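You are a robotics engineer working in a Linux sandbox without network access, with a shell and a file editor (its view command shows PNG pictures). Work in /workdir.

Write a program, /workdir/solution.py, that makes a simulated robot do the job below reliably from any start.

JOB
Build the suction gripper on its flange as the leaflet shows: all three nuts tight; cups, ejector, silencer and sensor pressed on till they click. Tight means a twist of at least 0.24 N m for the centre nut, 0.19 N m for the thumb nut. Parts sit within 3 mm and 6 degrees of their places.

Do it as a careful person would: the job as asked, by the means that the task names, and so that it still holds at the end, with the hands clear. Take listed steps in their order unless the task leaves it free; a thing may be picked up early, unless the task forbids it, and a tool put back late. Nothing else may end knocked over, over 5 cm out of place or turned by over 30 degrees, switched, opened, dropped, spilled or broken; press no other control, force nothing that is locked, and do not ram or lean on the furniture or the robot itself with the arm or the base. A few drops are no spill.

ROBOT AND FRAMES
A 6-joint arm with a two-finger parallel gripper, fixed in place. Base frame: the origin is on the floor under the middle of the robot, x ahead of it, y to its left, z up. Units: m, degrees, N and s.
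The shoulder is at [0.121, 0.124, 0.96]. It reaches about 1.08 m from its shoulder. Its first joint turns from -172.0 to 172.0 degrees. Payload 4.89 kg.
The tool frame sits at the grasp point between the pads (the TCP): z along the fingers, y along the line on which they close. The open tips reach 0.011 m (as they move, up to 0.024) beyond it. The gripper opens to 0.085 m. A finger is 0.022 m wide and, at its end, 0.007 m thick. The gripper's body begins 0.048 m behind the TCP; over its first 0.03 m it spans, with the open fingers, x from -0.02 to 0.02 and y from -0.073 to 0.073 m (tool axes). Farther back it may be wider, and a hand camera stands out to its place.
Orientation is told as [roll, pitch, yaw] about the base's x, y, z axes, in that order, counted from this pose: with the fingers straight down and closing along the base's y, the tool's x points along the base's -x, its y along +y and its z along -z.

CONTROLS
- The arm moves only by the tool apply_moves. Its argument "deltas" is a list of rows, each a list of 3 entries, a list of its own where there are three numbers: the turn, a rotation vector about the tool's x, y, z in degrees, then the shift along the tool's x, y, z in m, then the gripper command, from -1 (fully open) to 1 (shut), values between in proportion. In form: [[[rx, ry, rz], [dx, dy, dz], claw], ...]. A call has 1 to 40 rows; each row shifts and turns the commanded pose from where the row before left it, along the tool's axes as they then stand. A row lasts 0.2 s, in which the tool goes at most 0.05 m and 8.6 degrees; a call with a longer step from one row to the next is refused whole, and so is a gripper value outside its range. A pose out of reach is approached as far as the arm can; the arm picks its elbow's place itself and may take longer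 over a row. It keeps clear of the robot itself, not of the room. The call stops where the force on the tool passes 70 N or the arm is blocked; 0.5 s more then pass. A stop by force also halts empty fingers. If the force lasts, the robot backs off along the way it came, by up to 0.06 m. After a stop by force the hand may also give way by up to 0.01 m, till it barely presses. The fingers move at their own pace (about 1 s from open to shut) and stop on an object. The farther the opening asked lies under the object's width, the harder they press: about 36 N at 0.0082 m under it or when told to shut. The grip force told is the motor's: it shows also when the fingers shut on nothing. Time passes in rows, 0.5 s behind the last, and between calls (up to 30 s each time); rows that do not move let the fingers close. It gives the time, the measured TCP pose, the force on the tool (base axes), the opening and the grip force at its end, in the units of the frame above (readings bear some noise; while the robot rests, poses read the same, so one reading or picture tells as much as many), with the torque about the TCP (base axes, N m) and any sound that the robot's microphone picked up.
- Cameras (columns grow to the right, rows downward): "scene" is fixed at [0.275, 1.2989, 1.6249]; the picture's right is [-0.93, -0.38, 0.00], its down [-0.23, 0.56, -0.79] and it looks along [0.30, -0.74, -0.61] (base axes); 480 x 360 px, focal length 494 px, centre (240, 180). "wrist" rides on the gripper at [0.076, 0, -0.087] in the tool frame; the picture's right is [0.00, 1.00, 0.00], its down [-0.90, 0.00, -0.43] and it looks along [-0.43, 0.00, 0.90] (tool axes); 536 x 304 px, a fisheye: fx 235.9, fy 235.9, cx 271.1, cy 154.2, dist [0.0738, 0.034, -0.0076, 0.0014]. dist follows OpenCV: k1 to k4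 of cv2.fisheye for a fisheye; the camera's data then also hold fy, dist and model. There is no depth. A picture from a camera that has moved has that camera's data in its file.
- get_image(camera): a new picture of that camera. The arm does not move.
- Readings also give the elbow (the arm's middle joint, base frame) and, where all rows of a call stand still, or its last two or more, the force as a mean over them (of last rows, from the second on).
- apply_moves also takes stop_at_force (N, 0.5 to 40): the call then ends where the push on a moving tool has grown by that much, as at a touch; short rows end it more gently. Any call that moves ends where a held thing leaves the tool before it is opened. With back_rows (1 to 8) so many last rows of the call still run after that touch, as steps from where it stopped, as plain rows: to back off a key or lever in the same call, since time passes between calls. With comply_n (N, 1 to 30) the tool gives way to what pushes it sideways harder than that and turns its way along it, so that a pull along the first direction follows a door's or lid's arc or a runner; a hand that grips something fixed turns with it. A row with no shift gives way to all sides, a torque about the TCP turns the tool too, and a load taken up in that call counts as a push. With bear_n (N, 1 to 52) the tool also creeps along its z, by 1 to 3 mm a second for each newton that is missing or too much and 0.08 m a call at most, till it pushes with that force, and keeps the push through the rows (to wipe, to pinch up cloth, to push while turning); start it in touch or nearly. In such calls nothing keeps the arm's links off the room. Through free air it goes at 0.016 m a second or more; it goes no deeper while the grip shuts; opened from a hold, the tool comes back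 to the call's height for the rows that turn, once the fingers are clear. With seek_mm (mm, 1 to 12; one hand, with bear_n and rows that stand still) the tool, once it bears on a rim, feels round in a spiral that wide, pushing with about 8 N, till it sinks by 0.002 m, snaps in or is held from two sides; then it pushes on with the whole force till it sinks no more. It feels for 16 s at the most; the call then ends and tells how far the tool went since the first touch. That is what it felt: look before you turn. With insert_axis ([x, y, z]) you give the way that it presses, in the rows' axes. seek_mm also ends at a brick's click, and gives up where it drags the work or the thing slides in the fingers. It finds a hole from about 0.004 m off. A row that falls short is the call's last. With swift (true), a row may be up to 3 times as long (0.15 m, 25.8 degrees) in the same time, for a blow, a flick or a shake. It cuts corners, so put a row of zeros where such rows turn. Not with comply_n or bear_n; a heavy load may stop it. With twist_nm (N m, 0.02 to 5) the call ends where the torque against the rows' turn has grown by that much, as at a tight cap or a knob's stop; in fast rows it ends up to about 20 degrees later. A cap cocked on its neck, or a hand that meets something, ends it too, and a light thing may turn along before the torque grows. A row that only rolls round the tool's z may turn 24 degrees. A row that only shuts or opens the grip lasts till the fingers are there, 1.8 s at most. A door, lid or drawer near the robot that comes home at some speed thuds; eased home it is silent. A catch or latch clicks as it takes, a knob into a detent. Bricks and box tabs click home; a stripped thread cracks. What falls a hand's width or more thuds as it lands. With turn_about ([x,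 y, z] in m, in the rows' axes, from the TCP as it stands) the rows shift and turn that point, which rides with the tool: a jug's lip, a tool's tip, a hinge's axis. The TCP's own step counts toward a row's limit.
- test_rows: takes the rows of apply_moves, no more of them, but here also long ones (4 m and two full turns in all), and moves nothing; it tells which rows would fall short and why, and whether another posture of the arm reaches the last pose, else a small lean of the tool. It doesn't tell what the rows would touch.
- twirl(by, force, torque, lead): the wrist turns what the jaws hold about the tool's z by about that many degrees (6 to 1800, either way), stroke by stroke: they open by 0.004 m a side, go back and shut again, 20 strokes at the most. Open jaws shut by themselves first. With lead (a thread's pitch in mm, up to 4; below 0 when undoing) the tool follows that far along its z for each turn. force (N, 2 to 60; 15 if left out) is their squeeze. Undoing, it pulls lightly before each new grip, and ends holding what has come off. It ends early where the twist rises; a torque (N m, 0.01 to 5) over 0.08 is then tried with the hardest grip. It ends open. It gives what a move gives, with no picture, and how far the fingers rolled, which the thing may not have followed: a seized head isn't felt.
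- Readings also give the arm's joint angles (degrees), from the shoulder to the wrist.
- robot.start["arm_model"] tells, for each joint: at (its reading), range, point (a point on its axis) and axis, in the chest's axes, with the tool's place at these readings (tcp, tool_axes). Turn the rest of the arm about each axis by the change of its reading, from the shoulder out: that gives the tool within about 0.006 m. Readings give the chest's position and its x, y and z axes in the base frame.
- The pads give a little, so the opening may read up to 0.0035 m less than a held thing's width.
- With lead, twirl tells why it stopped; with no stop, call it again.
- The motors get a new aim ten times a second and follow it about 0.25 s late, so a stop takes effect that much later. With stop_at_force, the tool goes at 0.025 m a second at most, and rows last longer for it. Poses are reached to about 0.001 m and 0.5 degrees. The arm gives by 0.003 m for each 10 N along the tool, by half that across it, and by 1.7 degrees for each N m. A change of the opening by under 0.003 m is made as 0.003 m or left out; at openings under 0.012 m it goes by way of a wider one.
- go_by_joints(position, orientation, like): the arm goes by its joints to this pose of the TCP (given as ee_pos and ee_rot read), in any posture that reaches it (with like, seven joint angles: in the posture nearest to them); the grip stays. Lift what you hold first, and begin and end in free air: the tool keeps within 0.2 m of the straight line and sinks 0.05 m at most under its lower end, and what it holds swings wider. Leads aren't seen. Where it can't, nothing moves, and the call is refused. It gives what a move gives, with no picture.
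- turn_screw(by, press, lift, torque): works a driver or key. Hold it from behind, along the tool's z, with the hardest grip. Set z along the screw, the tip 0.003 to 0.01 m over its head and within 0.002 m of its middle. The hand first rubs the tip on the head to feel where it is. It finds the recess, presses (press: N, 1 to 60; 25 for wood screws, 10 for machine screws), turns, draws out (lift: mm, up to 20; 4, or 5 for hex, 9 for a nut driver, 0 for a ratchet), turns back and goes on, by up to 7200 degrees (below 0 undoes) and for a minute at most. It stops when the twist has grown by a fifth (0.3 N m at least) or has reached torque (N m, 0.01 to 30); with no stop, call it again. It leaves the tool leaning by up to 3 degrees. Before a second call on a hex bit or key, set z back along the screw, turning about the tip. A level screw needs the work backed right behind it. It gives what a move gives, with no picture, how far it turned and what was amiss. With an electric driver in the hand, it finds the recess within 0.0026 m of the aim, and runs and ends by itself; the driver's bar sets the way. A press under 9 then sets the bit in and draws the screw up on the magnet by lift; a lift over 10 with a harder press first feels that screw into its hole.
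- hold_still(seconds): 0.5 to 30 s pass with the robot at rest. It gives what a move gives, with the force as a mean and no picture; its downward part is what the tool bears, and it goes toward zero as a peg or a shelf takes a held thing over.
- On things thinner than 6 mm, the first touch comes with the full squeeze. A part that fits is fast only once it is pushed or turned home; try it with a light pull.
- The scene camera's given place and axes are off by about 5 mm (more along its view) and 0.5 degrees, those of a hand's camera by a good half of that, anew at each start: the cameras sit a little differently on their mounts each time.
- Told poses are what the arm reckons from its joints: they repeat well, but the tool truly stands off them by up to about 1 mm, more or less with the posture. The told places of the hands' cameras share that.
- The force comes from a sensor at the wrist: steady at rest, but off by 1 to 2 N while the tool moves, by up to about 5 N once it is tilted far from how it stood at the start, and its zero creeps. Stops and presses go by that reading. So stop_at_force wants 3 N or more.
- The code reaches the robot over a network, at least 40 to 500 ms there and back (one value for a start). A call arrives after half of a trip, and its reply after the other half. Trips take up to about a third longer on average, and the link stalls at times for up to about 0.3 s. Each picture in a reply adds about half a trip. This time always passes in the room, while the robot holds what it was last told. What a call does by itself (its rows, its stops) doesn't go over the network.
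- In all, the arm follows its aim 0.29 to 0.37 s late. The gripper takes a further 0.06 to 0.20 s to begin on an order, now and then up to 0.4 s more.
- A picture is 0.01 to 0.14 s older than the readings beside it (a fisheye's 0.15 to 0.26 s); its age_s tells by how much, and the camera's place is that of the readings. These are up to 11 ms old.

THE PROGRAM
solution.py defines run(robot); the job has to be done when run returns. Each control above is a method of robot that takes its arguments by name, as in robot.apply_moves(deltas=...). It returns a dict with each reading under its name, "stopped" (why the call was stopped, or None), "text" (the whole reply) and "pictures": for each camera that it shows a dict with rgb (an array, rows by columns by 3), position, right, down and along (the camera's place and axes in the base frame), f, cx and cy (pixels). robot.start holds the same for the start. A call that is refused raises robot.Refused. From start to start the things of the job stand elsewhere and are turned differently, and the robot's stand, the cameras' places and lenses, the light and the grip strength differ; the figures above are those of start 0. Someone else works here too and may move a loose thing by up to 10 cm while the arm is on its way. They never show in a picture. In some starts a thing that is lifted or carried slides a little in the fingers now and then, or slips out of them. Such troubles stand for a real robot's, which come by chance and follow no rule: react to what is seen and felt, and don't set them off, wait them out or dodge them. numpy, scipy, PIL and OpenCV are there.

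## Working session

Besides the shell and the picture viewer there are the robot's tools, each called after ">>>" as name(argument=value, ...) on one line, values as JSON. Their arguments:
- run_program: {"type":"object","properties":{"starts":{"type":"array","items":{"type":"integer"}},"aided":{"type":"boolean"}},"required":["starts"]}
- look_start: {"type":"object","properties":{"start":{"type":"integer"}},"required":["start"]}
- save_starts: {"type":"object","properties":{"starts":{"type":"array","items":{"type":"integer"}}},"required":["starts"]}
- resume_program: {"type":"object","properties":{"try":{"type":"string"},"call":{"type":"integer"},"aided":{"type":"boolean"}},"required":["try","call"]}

Start 0 reads:
time_s: 0.0
ee_pos: [0.5733, -0.1014, 1.0629]
ee_rot: [0.0, 0.0, 0.0]
ft_force: [0.0, 0.0, 0.0]
ft_torque: [0.0, 0.0, 0.0]
gripper_width: 0.0853
gripper_force: 0.0
joint angles: [-26.0, 2.9, 0.0, 98.8, 101.7, 90.0, -26.0]
elbow: [0.0829, -0.0031, 1.3841]
chest position: [-0.0, 0.0001, 0.9598]
chest axes: [[1.0, 0.0, 0.0], [0.0, 1.0, 0.0], [0.0, 0.0, 1.0]]
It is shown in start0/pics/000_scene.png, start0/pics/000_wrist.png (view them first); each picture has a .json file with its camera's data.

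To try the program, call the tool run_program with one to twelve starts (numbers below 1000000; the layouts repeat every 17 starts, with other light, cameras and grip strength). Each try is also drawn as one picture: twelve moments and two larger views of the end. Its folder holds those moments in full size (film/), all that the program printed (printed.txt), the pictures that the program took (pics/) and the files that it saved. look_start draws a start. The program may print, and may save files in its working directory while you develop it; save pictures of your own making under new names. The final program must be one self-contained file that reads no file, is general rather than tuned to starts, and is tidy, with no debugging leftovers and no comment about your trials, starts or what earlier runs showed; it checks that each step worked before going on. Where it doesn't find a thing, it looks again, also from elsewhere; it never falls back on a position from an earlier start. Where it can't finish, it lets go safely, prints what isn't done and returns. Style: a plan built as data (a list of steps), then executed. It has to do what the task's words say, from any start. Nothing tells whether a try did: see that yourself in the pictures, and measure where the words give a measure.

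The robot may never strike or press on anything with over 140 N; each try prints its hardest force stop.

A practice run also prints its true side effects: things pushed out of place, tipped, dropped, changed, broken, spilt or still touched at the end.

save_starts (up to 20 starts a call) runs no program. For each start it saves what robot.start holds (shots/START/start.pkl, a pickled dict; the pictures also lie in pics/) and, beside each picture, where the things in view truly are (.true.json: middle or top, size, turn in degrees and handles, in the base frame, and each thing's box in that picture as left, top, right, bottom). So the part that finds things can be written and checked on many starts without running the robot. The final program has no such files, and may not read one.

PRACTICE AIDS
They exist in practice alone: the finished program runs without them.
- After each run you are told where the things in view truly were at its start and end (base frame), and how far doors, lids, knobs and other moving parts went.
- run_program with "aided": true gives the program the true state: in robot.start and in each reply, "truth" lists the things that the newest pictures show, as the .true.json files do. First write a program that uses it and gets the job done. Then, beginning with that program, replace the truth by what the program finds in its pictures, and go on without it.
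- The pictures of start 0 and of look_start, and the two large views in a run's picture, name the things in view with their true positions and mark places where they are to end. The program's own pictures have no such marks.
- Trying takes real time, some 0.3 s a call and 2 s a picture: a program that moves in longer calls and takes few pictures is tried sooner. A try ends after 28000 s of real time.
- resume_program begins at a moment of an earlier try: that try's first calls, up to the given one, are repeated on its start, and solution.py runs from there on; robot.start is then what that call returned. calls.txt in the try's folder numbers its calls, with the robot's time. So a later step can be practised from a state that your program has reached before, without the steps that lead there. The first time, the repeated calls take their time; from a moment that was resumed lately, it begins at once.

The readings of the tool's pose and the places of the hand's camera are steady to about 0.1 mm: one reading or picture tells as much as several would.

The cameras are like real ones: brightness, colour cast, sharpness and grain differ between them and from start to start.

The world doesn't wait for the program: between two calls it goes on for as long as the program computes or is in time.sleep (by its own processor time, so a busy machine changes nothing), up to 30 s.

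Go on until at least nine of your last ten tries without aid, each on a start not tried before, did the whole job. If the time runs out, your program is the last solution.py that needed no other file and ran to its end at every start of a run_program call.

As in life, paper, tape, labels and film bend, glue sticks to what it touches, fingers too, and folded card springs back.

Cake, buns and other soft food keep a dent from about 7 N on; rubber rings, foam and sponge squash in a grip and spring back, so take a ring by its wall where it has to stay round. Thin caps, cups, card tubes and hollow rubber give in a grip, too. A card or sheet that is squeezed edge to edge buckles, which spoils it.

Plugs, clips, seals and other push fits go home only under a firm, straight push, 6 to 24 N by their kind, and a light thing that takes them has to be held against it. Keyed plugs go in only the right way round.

```bash
cd /workdir; ls -laR . | head -50; cat start0/pics/*.json
```

```text
.:
total 16
drwxr-xr-x  4 agent agent 4096 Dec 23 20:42 .
drwxr-xr-x 22 root  root  4096 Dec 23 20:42 ..
drwxr-xr-x  2 agent agent 4096 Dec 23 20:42 pics
drwxr-xr-x  3 agent agent 4096 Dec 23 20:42 start0

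./pics:
total 8
drwxr-xr-x 2 agent agent 4096 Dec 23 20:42 .
drwxr-xr-x 4 agent agent 4096 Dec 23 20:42 ..

./start0:
total 12
drwxr-xr-x 3 agent agent 4096 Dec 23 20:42 .
drwxr-xr-x 4 agent agent 4096 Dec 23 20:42 ..
drwxr-xr-x 2 agent agent 4096 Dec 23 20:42 pics

./start0/pics:
total 524
drwxr-xr-x 2 agent agent   4096 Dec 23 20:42 .
drwxr-xr-x 3 agent agent   4096 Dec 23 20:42 ..
-rw-r--r-- 1 agent agent    197 Jan  1  1970 000_scene.json
-rw-r--r-- 1 agent agent 257601 Jan  1  1970 000_scene.png
-rw-r--r-- 1 agent agent    269 Jan  1  1970 000_wrist.json
-rw-r--r-- 1 agent agent 261879 Jan  1  1970 000_wrist.png
{"position": [0.275, 1.2989, 1.6249], "right": [-0.9252, -0.3795, 0.0], "down": [-0.2304, 0.5617, -0.7946], "along": [0.3016, -0.7352, -0.6071], "f": 494.5, "cx": 240.0, "cy": 180.0, "age_s": 0.03}{"position": [0.4966, -0.1004, 1.1494], "right": [-0.0006, 1.0, 0.0003], "down": [0.9023, 0.0004, 0.431], "along": [0.431, 0.0005, -0.9023], "f": 235.9, "cx": 271.1, "cy": 154.2, "fy": 235.9, "dist": [0.0738, 0.034, -0.0076, 0.0014], "model": "fisheye", "age_s": 0.252}
```

View /workdir/start0/pics/000_scene.png

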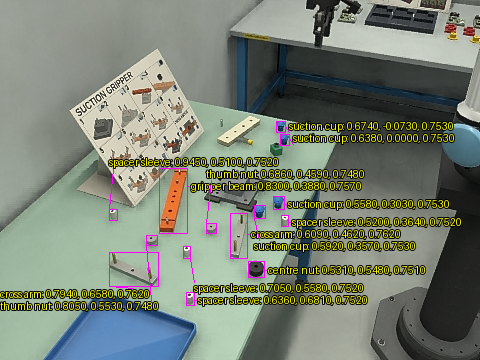

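View /workdir/start0/pics/000_wrist.png

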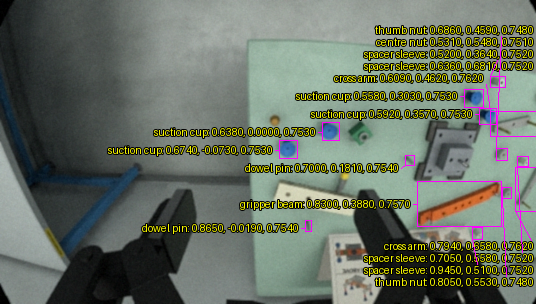

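>>> save_starts(starts=[0,1,2,3,4,5,6,7,8,9,10,11,12,13,14,15,16])

```text
shots/0: start.pkl, pics/000_scene.true.json, pics/000_wrist.true.json
shots/1: start.pkl, pics/000_scene.true.json, pics/000_wrist.true.json
shots/2: start.pkl, pics/000_scene.true.json, pics/000_wrist.true.json
shots/3: start.pkl, pics/000_scene.true.json, pics/000_wrist.true.json
shots/4: start.pkl, pics/000_scene.true.json, pics/000_wrist.true.json
shots/5: start.pkl, pics/000_scene.true.json, pics/000_wrist.true.json
shots/6: start.pkl, pics/000_scene.true.json, pics/000_wrist.true.json
shots/7: start.pkl, pics/000_scene.true.json, pics/000_wrist.true.json
shots/8: start.pkl, pics/000_scene.true.json, pics/000_wrist.true.json
shots/9: start.pkl, pics/000_scene.true.json, pics/000_wrist.true.json
shots/10: start.pkl, pics/000_scene.true.json, pics/000_wrist.true.json
shots/11: start.pkl, pics/000_scene.true.json, pics/000_wrist.true.json
shots/12: start.pkl, pics/000_scene.true.json, pics/000_wrist.true.json
shots/13: start.pkl, pics/000_scene.true.json, pics/000_wrist.true.json
shots/14: start.pkl, pics/000_scene.true.json, pics/000_wrist.true.json
shots/15: start.pkl, pics/000_scene.true.json, pics/000_wrist.true.json
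shots/16: start.pkl, pics/000_scene.true.json, pics/000_wrist.true.json
```

>>> look_start(start=1)

```text
time_s: 0.0
ee_pos: [0.2695, 0.3874, 1.0522]
ee_rot: [0.0, 0.0, 0.1]
ft_force: [0.0, 0.0, 0.0]
ft_torque: [0.0, 0.0, 0.0]
gripper_width: 0.0852
gripper_force: 0.1
joint angles: [43.9, -8.5, 0.0, 111.2, 102.7, 90.0, 43.8]
elbow: [0.01, -0.0379, 1.3801]
chest position: [-0.0001, 0.0001, 0.96]
chest axes: [[1.0, 0.0, 0.0], [0.0, 1.0, 0.0], [0.0, 0.0, 1.0]]
pictures: runs/002_start1/pics/000_scene.png, runs/002_start1/pics/000_wrist.png
```

```bash
cd /workdir; cat shots/0/pics/000_scene.true.json; echo; cat shots/0/pics/000_wrist.true.json; echo; python3 -c "
import pickle
d=pickle.load(open('shots/0/start.pkl','rb'))
for k,v in d.items():
    if k=='pictures':
        for c,p in v.items(): print(c,{a:(b if a!='rgb' else b.shape) for a,b in p.items()})
    else: print(k,repr(v))
"; nproc; free -g; python3 -V; pip list 2>/dev/null; which gcc g++ cc
```

```text
{"time_s": 0.0, "things": [{"name": "dowel pin", "centre": [0.7, 0.181, 0.754], "size": [0.008, 0.008, 0.028], "yaw": 147.0, "tilt": 0, "foot_top_z": [0.74, 0.768]}, {"name": "dowel pin", "centre": [0.865, -0.019, 0.754], "size": [0.008, 0.008, 0.028], "yaw": 108.0, "tilt": 0, "foot_top_z": [0.74, 0.768]}, {"name": "gripper beam", "centre": [0.83, 0.388, 0.757], "size": [0.25, 0.036, 0.034], "yaw": -71.0, "tilt": 0, "foot_top_z": [0.74, 0.774], "box": [159, 168, 187, 233]}, {"name": "cross arm", "centre": [0.794, 0.658, 0.762], "size": [0.022, 0.124, 0.045], "yaw": -95.0, "tilt": 0, "foot_top_z": [0.74, 0.785], "box": [109, 252, 158, 286]}, {"name": "spacer sleeve", "centre": [0.636, 0.681, 0.752], "size": [0.016, 0.016, 0.024], "yaw": -73.0, "tilt": 0, "foot_top_z": [0.74, 0.764], "box": [186, 292, 194, 305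]}, {"name": "spacer sleeve", "centre": [0.705, 0.558, 0.752], "size": [0.016, 0.016, 0.024], "yaw": 95.0, "tilt": 0, "foot_top_z": [0.74, 0.764], "box": [183, 246, 190, 258]}, {"name": "cross arm", "centre": [0.609, 0.462, 0.762], "size": [0.022, 0.124, 0.045], "yaw": 13.0, "tilt": 0, "foot_top_z": [0.74, 0.785], "box": [230, 213, 247, 258]}, {"name": "spacer sleeve", "centre": [0.52, 0.364, 0.752], "size": [0.016, 0.016, 0.024], "yaw": -28.0, "tilt": 0, "foot_top_z": [0.74, 0.764], "box": [281, 215, 288, 226]}, {"name": "spacer sleeve", "centre": [0.945, 0.51, 0.752], "size": [0.016, 0.016, 0.024], "yaw": -142.0, "tilt": 0, "foot_top_z": [0.74, 0.764], "box": [109, 209, 117, 220]}, {"name": "centre nut", "centre": [0.531, 0.548, 0.751], "size": [0.036, 0.036, 0.022], "yaw": -157.0, "tilt": 0, "foot_top_z": [0.74, 0.762], "box": [248, 261, 264, 277]}, {"name": "thumb nut", "centre": [0.686, 0.459, 0.748], "size": [0.025, 0.025, 0.016], "yaw": -33.0, "tilt": 0, "foot_top_z": [0.74, 0.756], "box": [206, 223, 216, 233]}, {"name": "suction cup", "centre": [0.674, -0.073, 0.753], "size": [0.03, 0.03, 0.025], "yaw": 176.0, "tilt": 0, "foot_top_z": [0.74, 0.765], "box": [276, 121, 285, 132]}, {"name": "suction cup", "centre": [0.638, 0.0, 0.753], "size": [0.03, 0.03, 0.025], "yaw": 65.0, "tilt": 0, "foot_top_z": [0.74, 0.765], "box": [280, 134, 289, 145]}, {"name": "thumb nut", "centre": [0.805, 0.553, 0.748], "size": [0.025, 0.025, 0.016], "yaw": -9.0, "tilt": 0, "foot_top_z": [0.74, 0.756], "box": [146, 235, 157, 245]}, {"name": "suction cup", "centre": [0.592, 0.357, 0.753], "size": [0.03, 0.03, 0.025], "yaw": -13.0, "tilt": 0, "foot_top_z": [0.74, 0.765], "box": [254, 205, 265, 218]}, {"name": "suction cup", "centre": [0.558, 0.303, 0.753], "size": [0.03, 0.03, 0.025], "yaw":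 -173.0, "tilt": 0, "foot_top_z": [0.74, 0.765], "box": [273, 196, 284, 209]}]}
{"time_s": 0.0, "things": [{"name": "dowel pin", "centre": [0.7, 0.181, 0.754], "size": [0.008, 0.008, 0.028], "yaw": 147.0, "tilt": 0, "foot_top_z": [0.74, 0.768], "box": [405, 155, 414, 165]}, {"name": "dowel pin", "centre": [0.865, -0.019, 0.754], "size": [0.008, 0.008, 0.028], "yaw": 108.0, "tilt": 0, "foot_top_z": [0.74, 0.768], "box": [305, 220, 311, 231]}, {"name": "gripper beam", "centre": [0.83, 0.388, 0.757], "size": [0.25, 0.036, 0.034], "yaw": -71.0, "tilt": 0, "foot_top_z": [0.74, 0.774], "box": [417, 181, 501, 226]}, {"name": "cross arm", "centre": [0.794, 0.658, 0.762], "size": [0.022, 0.124, 0.045], "yaw": -95.0, "tilt": 0, "foot_top_z": [0.74, 0.785], "box": [515, 167, 548, 211]}, {"name": "spacer sleeve", "centre": [0.636, 0.681, 0.752], "size": [0.016, 0.016, 0.024], "yaw": -73.0, "tilt": 0, "foot_top_z": [0.74, 0.764], "box": [552, 133, 563, 143]}, {"name": "spacer sleeve", "centre": [0.705, 0.558, 0.752], "size": [0.016, 0.016, 0.024], "yaw": 95.0, "tilt": 0, "foot_top_z": [0.74, 0.764], "box": [517, 156, 528, 166]}, {"name": "cross arm", "centre": [0.609, 0.462, 0.762], "size": [0.022, 0.124, 0.045], "yaw": 13.0, "tilt": 0, "foot_top_z": [0.74, 0.785], "box": [490, 111, 539, 136]}, {"name": "spacer sleeve", "centre": [0.52, 0.364, 0.752], "size": [0.016, 0.016, 0.024], "yaw": -28.0, "tilt": 0, "foot_top_z": [0.74, 0.764], "box": [490, 76, 505, 87]}, {"name": "spacer sleeve", "centre": [0.945, 0.51, 0.752], "size": [0.016, 0.016, 0.024], "yaw": -142.0, "tilt": 0, "foot_top_z": [0.74, 0.764], "box": [472, 227, 482, 239]}, {"name": "centre nut", "centre": [0.531, 0.548, 0.751], "size": [0.036, 0.036, 0.022], "yaw": -157.0, "tilt": 0, "foot_top_z": [0.74, 0.762], "box": [536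, 86, 554, 106]}, {"name": "thumb nut", "centre": [0.686, 0.459, 0.748], "size": [0.025, 0.025, 0.016], "yaw": -33.0, "tilt": 0, "foot_top_z": [0.74, 0.756], "box": [496, 148, 507, 160]}, {"name": "suction cup", "centre": [0.674, -0.073, 0.753], "size": [0.03, 0.03, 0.025], "yaw": 176.0, "tilt": 0, "foot_top_z": [0.74, 0.765], "box": [279, 140, 297, 158]}, {"name": "suction cup", "centre": [0.638, 0.0, 0.753], "size": [0.03, 0.03, 0.025], "yaw": 65.0, "tilt": 0, "foot_top_z": [0.74, 0.765], "box": [322, 122, 339, 140]}, {"name": "thumb nut", "centre": [0.805, 0.553, 0.748], "size": [0.025, 0.025, 0.016], "yaw": -9.0, "tilt": 0, "foot_top_z": [0.74, 0.756], "box": [502, 187, 511, 198]}, {"name": "suction cup", "centre": [0.592, 0.357, 0.753], "size": [0.03, 0.03, 0.025], "yaw": -13.0, "tilt": 0, "foot_top_z": [0.74, 0.765], "box": [479, 108, 496, 124]}, {"name": "suction cup", "centre": [0.558, 0.303, 0.753], "size": [0.03, 0.03, 0.025], "yaw": -173.0, "tilt": 0, "foot_top_z": [0.74, 0.765], "box": [464, 89, 483, 107]}]}
stopped None
text 'time_s: 0.0\nee_pos: [0.5733, -0.1014, 1.0629]\nee_rot: [0.0, 0.0, 0.0]\nft_force: [0.0, 0.0, 0.0]\nft_torque: [0.0, 0.0, 0.0]\ngripper_width: 0.0853\ngripper_force: 0.0\njoint angles: [-26.0, 2.9, 0.0, 98.8, 101.7, 90.0, -26.0]\nelbow: [0.0829, -0.0031, 1.3841]\nchest position: [-0.0, 0.0001, 0.9598]\nchest axes: [[1.0, 0.0, 0.0], [0.0, 1.0, 0.0], [0.0, 0.0, 1.0]]'
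time_s 0.0
ee_pos [0.5733, -0.1014, 1.0629]
ee_rot [0.0, 0.0, 0.0]
ft_force [0.0, 0.0, 0.0]
ft_torque [0.0, 0.0, 0.0]
gripper_width 0.0853
gripper_force 0.0
joint angles [-26.0, 2.9, 0.0, 98.8, 101.7, 90.0, -26.0]
elbow [0.0829, -0.0031, 1.3841]
chest position [-0.0, 0.0001, 0.9598]
chest axes [[1.0, 0.0, 0.0], [0.0, 1.0, 0.0], [0.0, 0.0, 1.0]]
scene {'position': array([0.275 , 1.2989, 1.6249]), 'right': array([-0.9252, -0.3795,  0.    ]), 'down': array([-0.2304,  0.5617, -0.7946]), 'along': array([ 0.3016, -0.7352, -0.6071]), 'f': 494.5, 'cx': 240.0, 'cy': 180.0, 'age_s': 0.03, 'rgb': (360, 480, 3)}
wrist {'position': array([ 0.4966, -0.1004,  1.1494]), 'right': array([-6.e-04,  1.e+00,  3.e-04]), 'down': array([9.023e-01, 4.000e-04, 4.310e-01]), 'along': array([ 4.310e-01,  5.000e-04, -9.023e-01]), 'f': 235.9, 'cx': 271.1, 'cy': 154.2, 'fy': 235.9, 'dist': array([ 0.0738,  0.034 , -0.0076,  0.0014]), 'model': 'fisheye', 'age_s': 0.252, 'rgb': (304, 536, 3)}
arm_model {'at': [-26.03, 2.94, 0.0, 98.76, 101.72, 89.99, -26.04], 'range': [[-170.0, 170.0], [-95.0, 112.0], [0.0, 0.0], [2.0, 164.0], [-66.0, 273.0], [-170.0, 170.0], [-175.0, 175.0]], 'point': [[0.06, 0.0, 0.0], [0.1206, 0.124, 0.0], [0.1206, 0.124, 0.0], [0.0827, -0.0033, 0.4244], [0.4276, -0.1717, 0.3449], [0.4833, -0.0576, 0.3449], [0.5732, -0.1015, 0.245]], 'axis': [[0.0, 0.0, 1.0], [0.4389, 0.8985, 0.0], [0.0, 0.0, 0.0], [0.4389, 0.8985, 0.0], [-0.4389, -0.8985, 0.0], [-0.8985, 0.4389, -0.0003], [0.0003, 0.0, -1.0]], 'slides': [False, False, False, False, False, False, False], 'tcp': [0.5732, -0.1015, 0.1029], 'tool_axes': [[-1.0, -0.0002, -0.0003], [-0.0002, 1.0, 0.0], [0.0003, 0.0, -1.0]]}
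2
               total        used        free      shared  buff/cache   available
Mem:               3           0           3           0           0           3
Swap:              0           0           0
Python 3.13.15which: no gcc in (/usr/local/sbin:/usr/local/bin:/usr/sbin:/usr/bin:/sbin:/bin)
which: no g++ in (/usr/local/sbin:/usr/local/bin:/usr/sbin:/usr/bin:/sbin:/bin)
which: no cc in (/usr/local/sbin:/usr/local/bin:/usr/sbin:/usr/bin:/sbin:/bin)
```

View /workdir/runs/002_start1/pics/000_scene.png

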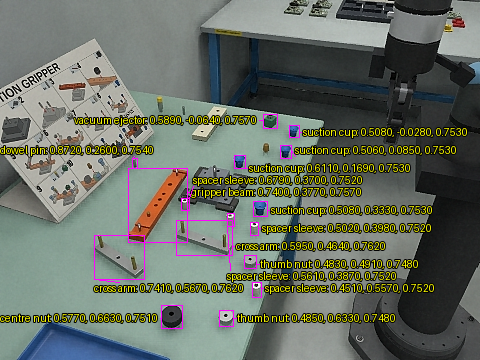

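View /workdir/runs/002_start1/pics/000_wrist.png

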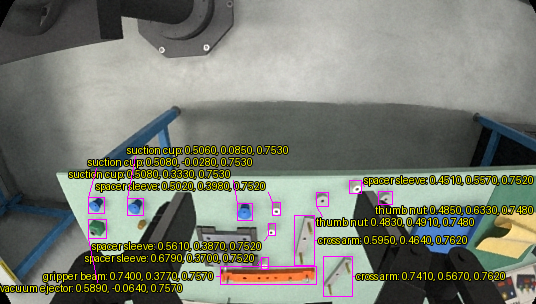

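```bash
cd /workdir; mkdir -p tmp; python3 -c "
import pickle,json,numpy as np,cv2
ims=[];ws=[]
for s in range(17):
    d=pickle.load(open(f'shots/{s}/start.pkl','rb'))
    im=d['pictures']['scene']['rgb'].copy(); cv2.putText(im,str(s),(5,20),0,0.7,(255,255,0),2); ims.append(im)
    im=d['pictures']['wrist']['rgb'].copy(); cv2.putText(im,str(s),(5,20),0,0.7,(255,255,0),2); ws.append(im)
    print(s,d['ee_pos'],d['ee_rot'],d['chest position'],d['pictures']['scene']['position'],d['pictures']['scene']['f'],d['pictures']['wrist']['f'],d['pictures']['wrist']['dist'], d['pictures']['wrist']['rgb'].shape)
ims.append(ims[0]*0);ws.append(ws[0]*0)
for k in range(2):
    m=np.vstack([np.hstack(ims[k*9+r*3:k*9+r*3+3]) for r in range(3)]); cv2.imwrite(f'tmp/sc{k}.png',m[...,::-1])
    m=np.vstack([np.hstack(ws[k*9+r*3:k*9+r*3+3]) for r in range(3)]); cv2.imwrite(f'tmp/wr{k}.png',m[...,::-1])
names={}
for s in range(17):
    for c in ('scene','wrist'):
        for t in json.load(open(f'shots/{s}/pics/000_{c}.true.json'))['things']:
            names.setdefault(t['name'],[]).append((s,t))
for n,l in names.items():
    print(n,len(l),set(tuple(t['size']) for s,t in l),set(tuple(t['foot_top_z']) for s,t in l), set(k for s,t in l for k in t))
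import scipy,PIL;print(np.__version__,cv2.__version__,scipy.__version__)
"
```

```text
0 [0.5733, -0.1014, 1.0629] [0.0, 0.0, 0.0] [-0.0, 0.0001, 0.9598] [0.275  1.2989 1.6249] 494.5 235.9 [ 0.0738  0.034  -0.0076  0.0014] (304, 536, 3)
1 [0.2695, 0.3874, 1.0522] [0.0, 0.0, 0.1] [-0.0001, 0.0001, 0.96] [0.3127 1.0812 1.4287] 442.3 235.9 [ 0.0738  0.034  -0.0076  0.0014] (304, 536, 3)
2 [0.2903, 0.4157, 1.0017] [0.0, 0.0, 0.0] [0.0001, -0.0002, 0.96] [ 0.1186 -0.3091  1.5826] 369.7 235.9 [ 0.0738  0.034  -0.0076  0.0014] (304, 536, 3)
3 [0.453, 0.4048, 1.0251] [0.0, 0.0, -0.1] [-0.0, -0.0001, 0.9599] [ 0.2304 -0.2127  1.5976] 417.6 235.9 [ 0.0738  0.034  -0.0076  0.0014] (304, 536, 3)
4 [0.5169, 0.2168, 1.0146] [0.0, 0.0, 0.0] [-0.0, -0.0, 0.9601] [0.4112 1.2212 1.4339] 456.1 235.9 [ 0.0738  0.034  -0.0076  0.0014] (304, 536, 3)
5 [0.2844, -0.368, 0.9977] [0.0, 0.0, 0.0] [-0.0, -0.0003, 0.9602] [0.7513 0.2713 1.4017] 401.3 235.9 [ 0.0738  0.034  -0.0076  0.0014] (304, 536, 3)
6 [0.1996, 0.4891, 1.0656] [0.0, 0.0, 0.0] [-0.0001, -0.0, 0.96] [0.3492 0.914  1.6407] 433.4 235.9 [ 0.0738  0.034  -0.0076  0.0014] (304, 536, 3)
7 [0.5794, -0.1124, 1.0077] [0.0, 0.1, 0.0] [0.0, -0.0001, 0.9601] [0.2322 0.7203 1.7748] 494.5 235.9 [ 0.0738  0.034  -0.0076  0.0014] (304, 536, 3)
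8 [0.5595, 0.0332, 1.0459] [0.0, 0.0, 0.0] [-0.0001, 0.0, 0.96] [0.1144 0.8806 1.4283] 408.8 235.9 [ 0.0738  0.034  -0.0076  0.0014] (304, 536, 3)
9 [0.5781, 0.0073, 1.0662] [0.0, -0.1, 0.0] [0.0, -0.0001, 0.9599] [0.1185 0.9549 1.4858] 412.3 235.9 [ 0.0738  0.034  -0.0076  0.0014] (304, 536, 3)
10 [0.5562, 0.2036, 0.994] [0.0, 0.0, 0.0] [0.0, -0.0, 0.96] [0.5525 0.9604 1.5713] 364.3 235.9 [ 0.0738  0.034  -0.0076  0.0014] (304, 536, 3)
11 [0.4483, 0.346, 1.0258] [0.0, 0.0, 0.0] [-0.0001, 0.0002, 0.96] [ 0.3319 -0.2768  1.6281] 458.8 235.9 [ 0.0738  0.034  -0.0076  0.0014] (304, 536, 3)
12 [0.5148, 0.2216, 1.0101] [0.0, 0.0, 0.0] [-0.0003, 0.0001, 0.9599] [ 0.2985 -0.3198  1.4196] 483.9 235.9 [ 0.0738  0.034  -0.0076  0.0014] (304, 536, 3)
13 [0.2888, 0.4, 1.0487] [0.0, 0.1, 0.0] [-0.0002, -0.0001, 0.96] [ 0.0521 -0.2724  1.4309] 421.4 235.9 [ 0.0738  0.034  -0.0076  0.0014] (304, 536, 3)
14 [0.4765, -0.1859, 1.0294] [0.0, -0.1, 0.0] [0.0, -0.0, 0.96] [0.2836 0.7443 1.734 ] 422.6 235.9 [ 0.0738  0.034  -0.0076  0.0014] (304, 536, 3)
15 [0.3399, 0.2863, 1.0047] [0.0, 0.0, 0.0] [0.0, -0.0001, 0.9602] [ 0.3634 -0.2322  1.6773] 438.7 235.9 [ 0.0738  0.034  -0.0076  0.0014] (304, 536, 3)
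16 [0.2927, 0.3491, 1.0901] [0.0, 0.0, 0.0] [0.0, -0.0001, 0.9599] [0.1486 1.1415 1.779 ] 494.5 235.9 [ 0.0738  0.034  -0.0076  0.0014] (304, 536, 3)
dowel pin 52 {(0.008, 0.008, 0.028)} {(0.74, 0.768)} {'yaw', 'centre', 'size', 'name', 'foot_top_z', 'box', 'tilt'}
gripper beam 34 {(0.25, 0.036, 0.034)} {(0.74, 0.774)} {'yaw', 'centre', 'size', 'name', 'foot_top_z', 'box', 'tilt'}
cross arm 68 {(0.022, 0.124, 0.045)} {(0.74, 0.785)} {'yaw', 'centre', 'size', 'name', 'foot_top_z', 'box', 'tilt'}
spacer sleeve 136 {(0.016, 0.016, 0.024)} {(0.74, 0.764)} {'yaw', 'centre', 'size', 'name', 'foot_top_z', 'box', 'tilt'}
centre nut 34 {(0.036, 0.036, 0.022)} {(0.74, 0.762)} {'yaw', 'centre', 'size', 'name', 'foot_top_z', 'box', 'tilt'}
thumb nut 68 {(0.025, 0.025, 0.016)} {(0.74, 0.756)} {'yaw', 'centre', 'size', 'name', 'foot_top_z', 'box', 'tilt'}
suction cup 136 {(0.03, 0.03, 0.025)} {(0.74, 0.765)} {'yaw', 'centre', 'size', 'name', 'foot_top_z', 'box', 'tilt'}
vacuum ejector 10 {(0.032, 0.028, 0.034)} {(0.74, 0.774)} {'yaw', 'centre', 'size', 'name', 'foot_top_z', 'box', 'tilt'}
silencer 6 {(0.018, 0.018, 0.025)} {(0.74, 0.765)} {'yaw', 'centre', 'size', 'name', 'foot_top_z', 'box', 'tilt'}
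2.3.5 4.12.0 1.16.1
```

View /workdir/tmp/sc0.png

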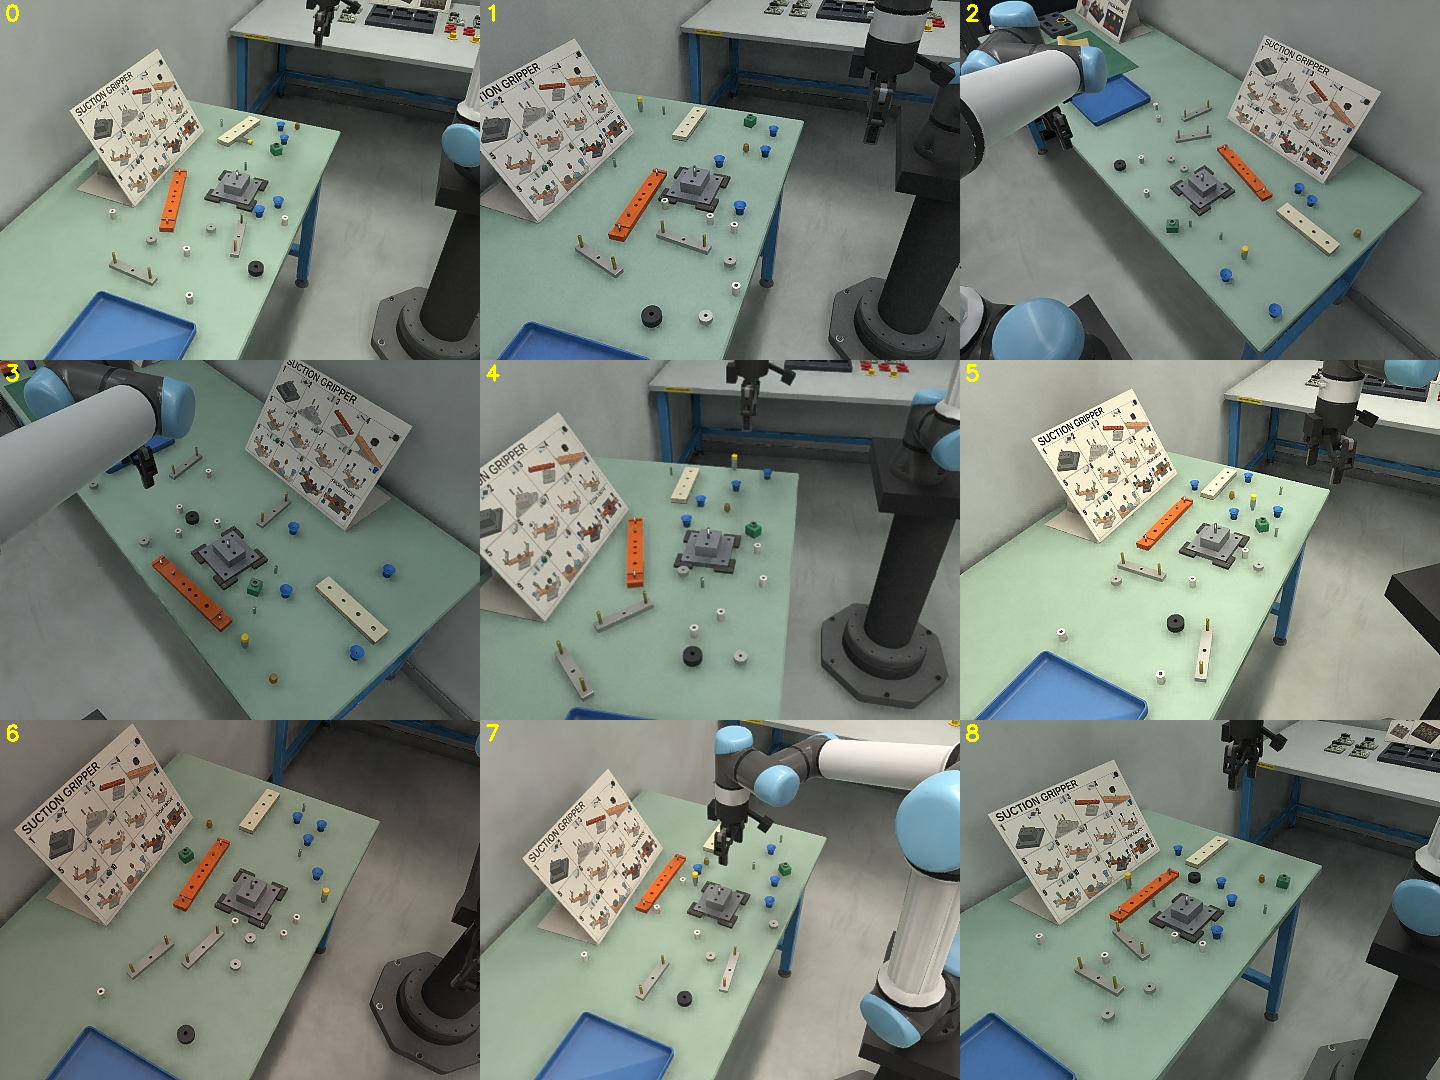

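View /workdir/tmp/sc1.png

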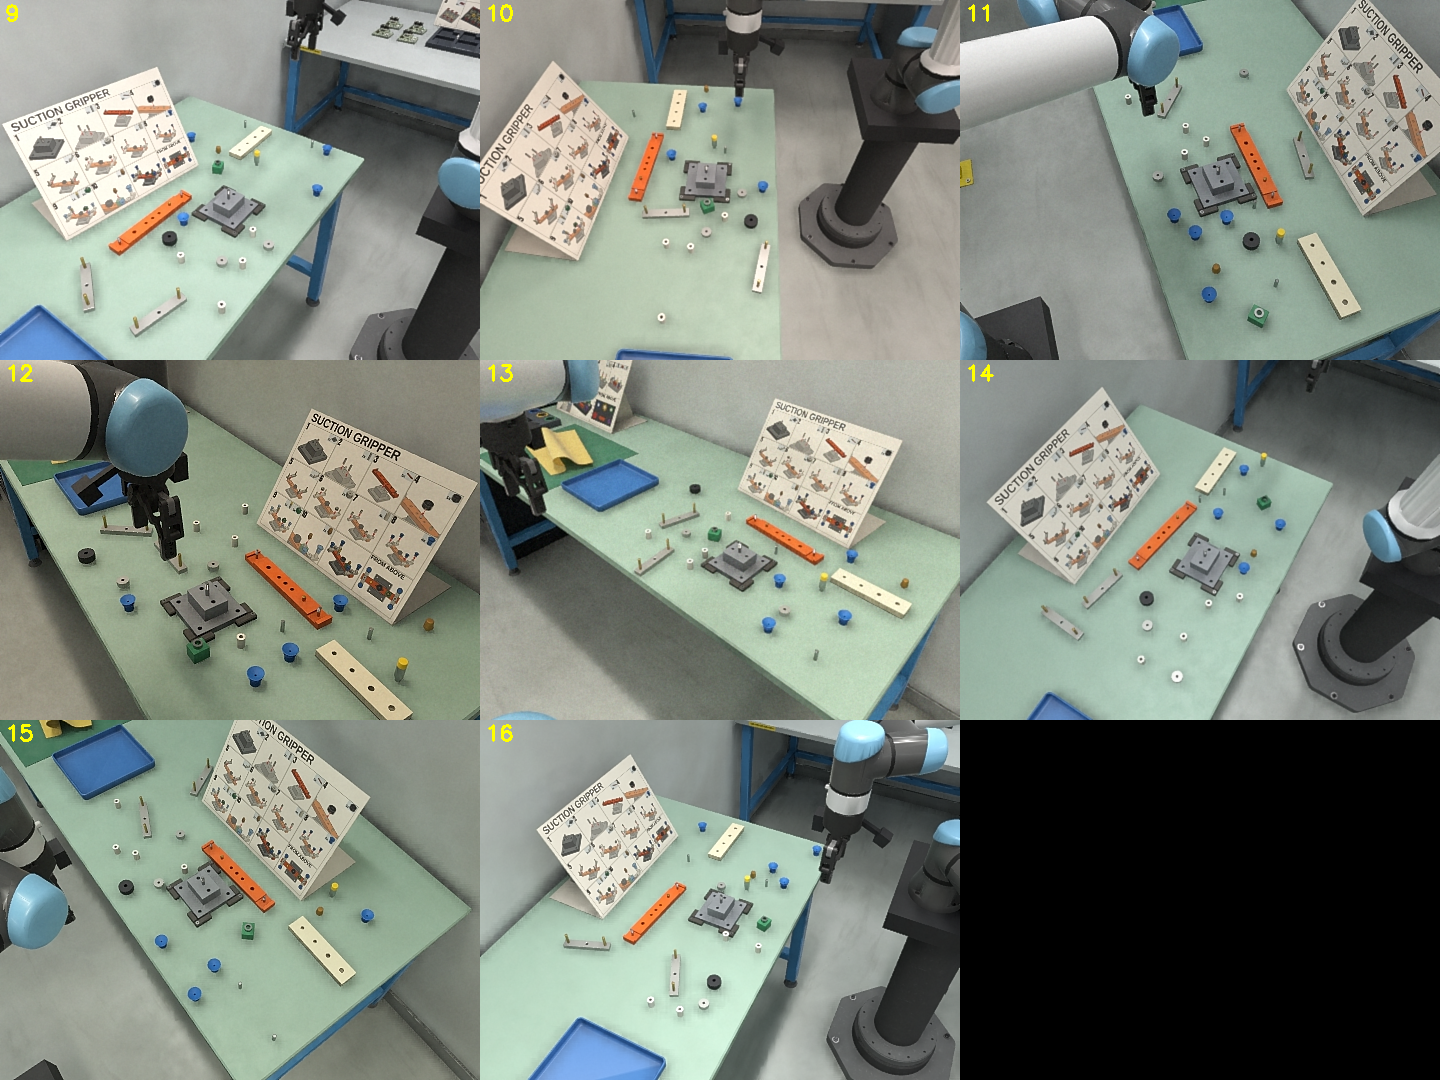

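```bash
cd /workdir; cat > tmp/u.py <<'E'
import pickle,json,numpy as np,cv2
def load(s): return pickle.load(open(f'/workdir/shots/{s}/start.pkl','rb'))
def ray(p,u,v):
    if p.get('model')=='fisheye':
        x=(u-p['cx'])/p['f'];y=(v-p['cy'])/p['fy'];rd=np.hypot(x,y);k=p['dist'];t=rd
        for _ in range(20): t=rd/(1+k[0]*t**2+k[1]*t**4+k[2]*t**6+k[3]*t**8)
        s=np.sin(t)/max(rd,1e-9); d=np.array(p['right'])*x*s+np.array(p['down'])*y*s+np.array(p['along'])*np.cos(t)
    else: d=np.array(p['right'])*(u-p['cx'])/p['f']+np.array(p['down'])*(v-p['cy'])/p['f']+np.array(p['along'])
    return d/np.linalg.norm(d)
def onz(p,u,v,z):
    d=ray(p,u,v);o=np.array(p['position']);return o+d*(z-o[2])/d[2]
E
python3 -c "
import sys;sys.path.insert(0,'tmp')
from u import *
p=load(0)['pictures']['scene']
a=onz(p,203,131,.74);b=onz(p,132,205,.74);print(a,b,np.linalg.norm(a-b))
e=(b-a)/np.linalg.norm(b-a)
for (u,v),q in (((157,49),a),((70,110),b)):
    d=ray(p,u,v);o=p['position'];t=((q-o)@e)/(d@e);P=o+t*d;print(P,np.linalg.norm(P-q))
print('flange',onz(p,237,190,.75))
cv2.imwrite('tmp/a.png',cv2.resize(p['rgb'][30:320,50:340,::-1],None,fx=4,fy=4,interpolation=cv2.INTER_CUBIC))
"
```

```text
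[0.93429424 0.02192975 0.74      ] [0.94764863 0.44592639 0.74      ] 0.4242068904198769
[1.08424116 0.01720696 1.00522947] 0.30471799477863887
[1.09247357 0.44136492 1.00501775] 0.3020421848590479
flange [0.69977133 0.28589313 0.75      ]
```

View /workdir/tmp/a.png

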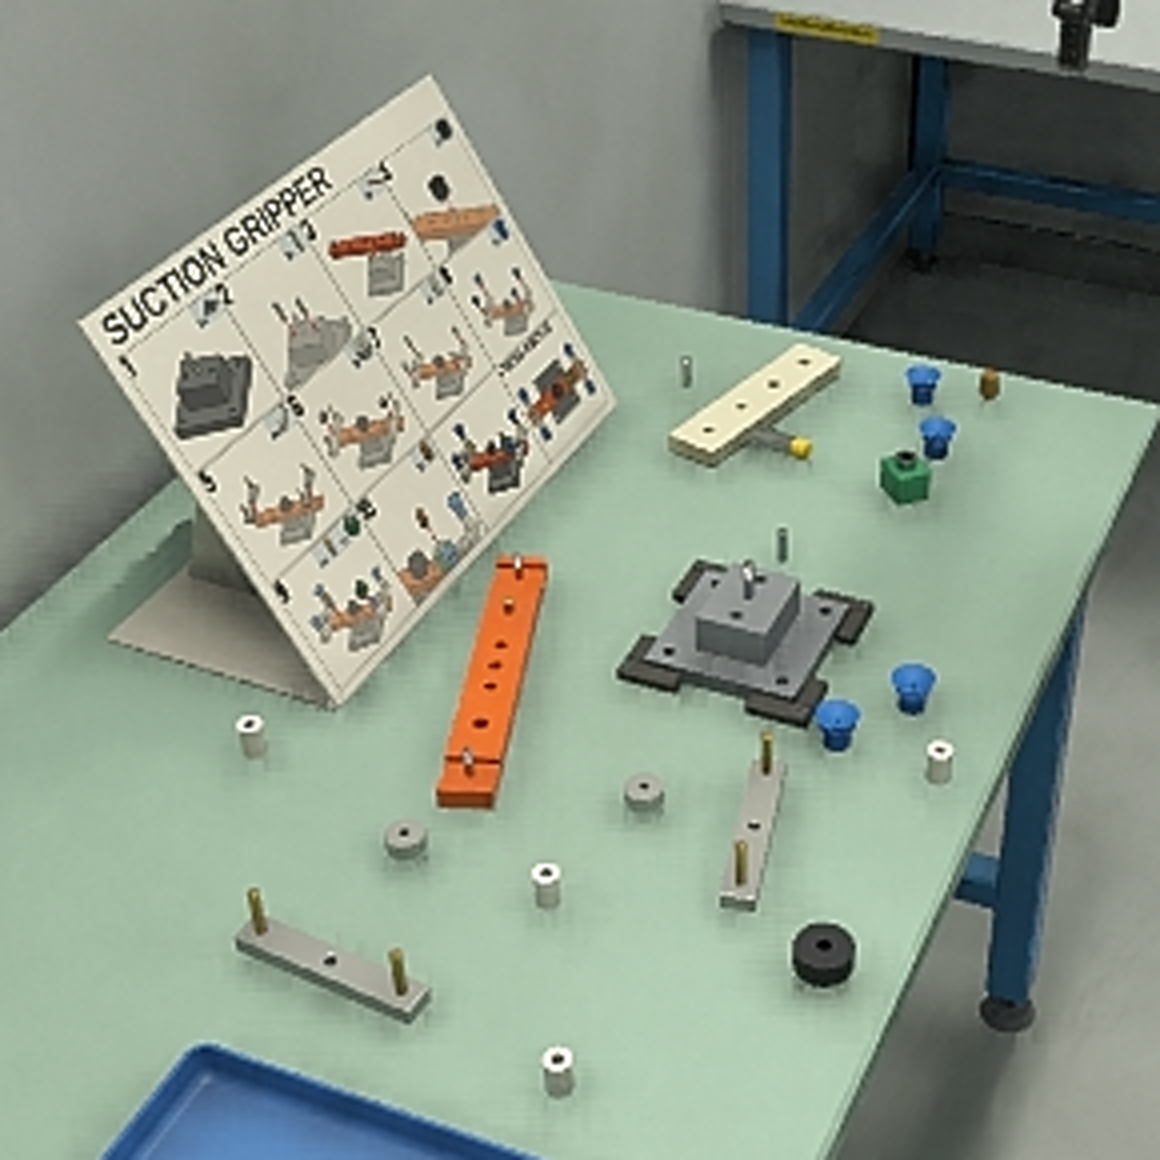

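```bash
cd /workdir; cat > tmp/base.py <<'E'
import numpy as np, pickle, cv2
from scipy.spatial.transform import Rotation as Rot
R0=np.diag([-1.,1,-1])
def ori(r,p,y): return Rot.from_euler('xyz',[r,p,y],degrees=True).as_matrix()@R0
CAM=np.array([0.076,0,-0.087])
class Arm:
    def __init__(s,robot):
        s.r=robot; s.last=robot.start; s.g=-1; s.sync(); s.shots=[]
    def sync(s):
        s.p=np.array(s.last['ee_pos'],float); s.R=ori(*s.last['ee_rot'])
    def rows(s,p,R,v=0.045,w=8):
        rv=Rot.from_matrix(s.R.T@R).as_rotvec(degrees=True); d=np.array(p)-s.p
        n=max(1,int(np.ceil(max(np.linalg.norm(d)/v,np.linalg.norm(rv)/w))))
        out=[];Rc=s.R
        for i in range(n):
            out.append([(rv/n).tolist(),(Rc.T@d/n).tolist(),s.g]); Rc=Rc@Rot.from_rotvec(rv/n,degrees=True).as_matrix()
        return out
    def go(s,p,R=None,v=0.045,w=8,**k):
        R=s.R if R is None else R
        rows=s.rows(p,R,v,w)
        for i in range(0,len(rows),40):
            s.last=s.r.apply_moves(deltas=rows[i:i+40],**k)
            if s.last['stopped']: break
        s.sync()
        print('go',np.round(p,4),'->',s.last['ee_pos'],s.last['ee_rot'],s.last['ft_force'],s.last['gripper_width'],s.last['stopped'],s.last['time_s'],list(s.last.get('pictures',{})))
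        return s.last
    def grip(s,g):
        s.g=g; s.last=s.r.apply_moves(deltas=[[[0,0,0],[0,0,0],g]]); print('grip',g,s.last['gripper_width'],s.last['gripper_force'],s.last['ee_pos'],s.last['ft_force']); return s.last
    def shot(s,name,cam='wrist'):
        r=s.r.get_image(camera=cam); s.shots.append((name,r)); pickle.dump(s.shots,open('shots.pkl','wb')); return r
E
cat tmp/base.py > solution.py; cat >> solution.py <<'E'
def run(robot):
    a=Arm(robot)
    print(robot.start.get('truth'))
    print([m for m in dir(robot) if not m.startswith('_')])
    b0=np.array([0.9343,0.022,0.74]); b1=np.array([0.9476,0.446,0.74]); up=np.array([0.147,-0.0046,0.265])
    n=np.cross(up,b1-b0); n/=np.linalg.norm(n); n*=-np.sign(n[0]); print(n)
    R=ori(0,-34,-1.8)
    a.go([0.7,0.23,1.05],R); print(a.last['text'])
    c=(b0+b1)/2+up*0.5+n*0.27
    a.go(c-R@CAM,R); r=a.shot('all'); print(r['text'])
    for i,fv in enumerate((0.72,0.45,0.2)):
        for j in (range(4) if i%2==0 else range(3,-1,-1)):
            fu=0.87-0.247*j
            c=b0+(b1-b0)*fu+up*(fv+0.05)+n*0.145
            a.go(c-R@CAM,R); a.shot(f'panel{i*4+j+1}')
    a.go([0.7,0.23,1.05],R)
    R=ori(0,25,0)
    for x in (0.6,0.8):
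        for y in (-0.03,0.13,0.29,0.45,0.61):
            a.go(np.array([x,y,0.97])-R@CAM,R); a.shot(f'top{x}_{y}')
E
```

```text
(no output)
```

>>> run_program(starts=[0], aided=true)

```text
start 0: the program ran to its end; ended at 63 s after 48 calls; force stops 0; side effects: none; picture: runs/003_start0/film.png
truly, at the start (base frame, m): dowel pin middle [0.7, 0.181, 0.754], turned 147.0 degrees; dowel pin middle [0.865, -0.019, 0.754], turned 108.0 degrees; gripper beam middle [0.83, 0.388, 0.757], turned -71.0 degrees; cross arm middle [0.794, 0.658, 0.762], turned -95.0 degrees; spacer sleeve middle [0.636, 0.681, 0.752], turned -73.0 degrees; spacer sleeve middle [0.705, 0.558, 0.752], turned 95.0 degrees; cross arm middle [0.609, 0.462, 0.762], turned 13.0 degrees; spacer sleeve middle [0.52, 0.364, 0.752], turned -28.0 degrees; spacer sleeve middle [0.945, 0.51, 0.752], turned -142.0 degrees; centre nut middle [0.531, 0.548, 0.751], turned -157.0 degrees; thumb nut middle [0.686, 0.459, 0.748], turned -33.0 degrees; suction cup middle [0.674, -0.073, 0.753], turned 176.0 degrees; suction cup middle [0.638, 0.0, 0.753], turned 65.0 degrees; thumb nut middle [0.805, 0.553, 0.748], turned -9.0 degrees; suction cup middle [0.592, 0.357, 0.753], turned -13.0 degrees; suction cup middle [0.558, 0.303, 0.753], turned -173.0 degrees
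truly, at the end (base frame, m): dowel pin middle [0.7, 0.181, 0.754], turned 147.0 degrees; dowel pin middle [0.865, -0.019, 0.754], turned 108.0 degrees; gripper beam middle [0.83, 0.388, 0.757], turned -71.0 degrees; cross arm middle [0.794, 0.658, 0.762], turned -95.0 degrees; spacer sleeve middle [0.636, 0.681, 0.752], turned -73.0 degrees; spacer sleeve middle [0.705, 0.558, 0.752], turned 95.0 degrees; cross arm middle [0.609, 0.462, 0.762], turned 13.0 degrees; spacer sleeve middle [0.52, 0.364, 0.752], turned -28.0 degrees; spacer sleeve middle [0.945, 0.51, 0.752], turned -142.0 degrees; centre nut middle [0.531, 0.548, 0.751], turned -157.0 degrees; thumb nut middle [0.686, 0.459, 0.748], turned -33.0 degrees; suction cup middle [0.674, -0.073, 0.753], turned 176.0 degrees; suction cup middle [0.638, 0.0, 0.753], turned 65.0 degrees; thumb nut middle [0.805, 0.553, 0.748], turned -9.0 degrees; suction cup middle [0.592, 0.357, 0.753], turned -13.0 degrees; suction cup middle [0.558, 0.303, 0.753], turned -173.0 degrees
0121, 0.357, 0.9825] [-0.4, -34.1, -1.7] [-0.8, -0.7, 0.1] 0.0853 None 9.2 []
go [1.0407 0.2831 0.9848] -> [1.0403, 0.283, 0.9837] [0.2, -33.8, -1.9] [-0.9, 1.0, 0.0] 0.0853 None 11.1 []
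go [1.0374 0.1783 0.9848] -> [1.0381, 0.1784, 0.9852] [0.1, -33.9, -2.0] [-0.1, 0.6, -0.5] 0.0853 None 14.0 []
go [1.0341 0.0736 0.9848] -> [1.0349, 0.0742, 0.9847] [0.3, -34.4, -1.6] [-1.4, -0.2, 0.1] 0.0853 None 16.1 []
go [0.9944 0.0749 0.9132] -> [0.9945, 0.0733, 0.9135] [-0.5, -34.1, -1.7] [-1.2, 0.1, -0.3] 0.0853 None 18.9 []
go [0.9977 0.1796 0.9132] -> [0.997, 0.1795, 0.9131] [0.1, -33.8, -2.0] [-0.5, 0.0, -0.1] 0.0853 None 20.9 []
go [1.001  0.2843 0.9132] -> [1.0006, 0.2851, 0.9138] [0.1, -33.8, -2.0] [-0.6, 0.2, -0.3] 0.0853 None 23.0 []
go [1.0043 0.389  0.9132] -> [1.0041, 0.389, 0.9128] [-0.1, -34.3, -1.6] [-1.0, 0.0, 0.3] 0.0853 None 25.0 []
go [0.9675 0.3902 0.847 ] -> [0.9673, 0.3897, 0.8466] [-0.1, -34.1, -1.5] [-0.9, -0.1, 0.8] 0.0853 None 26.8 []
go [0.9642 0.2855 0.847 ] -> [0.9642, 0.2855, 0.847] [0.0, -34.1, -1.9] [-0.5, 0.9, 0.1] 0.0853 None 29.1 []
go [0.9609 0.1807 0.847 ] -> [0.9607, 0.1803, 0.8466] [0.0, -34.1, -1.9] [-0.1, -0.3, 0.4] 0.0853 None 31.2 []
go [0.9576 0.076  0.847 ] -> [0.9576, 0.0779, 0.8472] [0.0, -33.5, -1.6] [-0.5, 0.0, -0.4] 0.0853 None 34.2 []
go [0.7  0.23 1.05] -> [0.7007, 0.2286, 1.05] [0.2, -34.3, -1.9] [-1.1, 0.4, -0.4] 0.0853 None 38.3 []
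go [ 0.6321 -0.03    0.859 ] -> [0.631, -0.0308, 0.8591] [0.2, 25.0, -0.1] [1.1, -0.2, -0.8] 0.0853 None 40.9 []
go [0.6321 0.13   0.859 ] -> [0.6316, 0.1313, 0.8579] [-0.3, 24.9, -0.2] [0.4, -0.6, -0.7] 0.0853 None 43.2 []
go [0.6321 0.29   0.859 ] -> [0.6317, 0.2896, 0.8595] [-0.1, 25.1, 0.0] [0.6, 0.2, -1.1] 0.0853 None 45.5 []
go [0.6321 0.45   0.859 ] -> [0.6317, 0.4499, 0.8592] [-0.1, 25.1, 0.0] [0.8, 0.4, -0.8] 0.0853 None 47.8 []
go [0.6321 0.61   0.859 ] -> [0.6305, 0.6088, 0.8595] [0.4, 24.7, 0.2] [0.8, -0.9, -0.7] 0.0853 None 50.0 []
go [ 0.8321 -0.03    0.859 ] -> [0.8347, -0.0297, 0.8602] [-0.2, 25.3, -0.1] [0.9, 0.3, -0.6] 0.0853 None 54.6 []
go [0.8321 0.13   0.859 ] -> [0.8316, 0.1313, 0.8599] [-0.3, 24.9, -0.1] [0.4, 0.5, -0.4] 0.0853 None 56.9 []
go [0.8321 0.29   0.859 ] -> [0.831, 0.2314, 0.8585] [0.2, 24.7, 0.1] [-0.1, -1.1, -0.2] 0.0853 None 58.9 []
go [0.8321 0.45   0.859 ] -> [0.8286, 0.2413, 0.8586] [0.3, 24.7, 0.1] [0.1, -0.3, -0.3] 0.0853 None 60.6 []
go [0.8321 0.61   0.859 ] -> [0.8274, 0.2513, 0.8581] [0.5, 24.3, 0.2] [0.7, -0.8, -0.4] 0.0853 None 62.3 []
```

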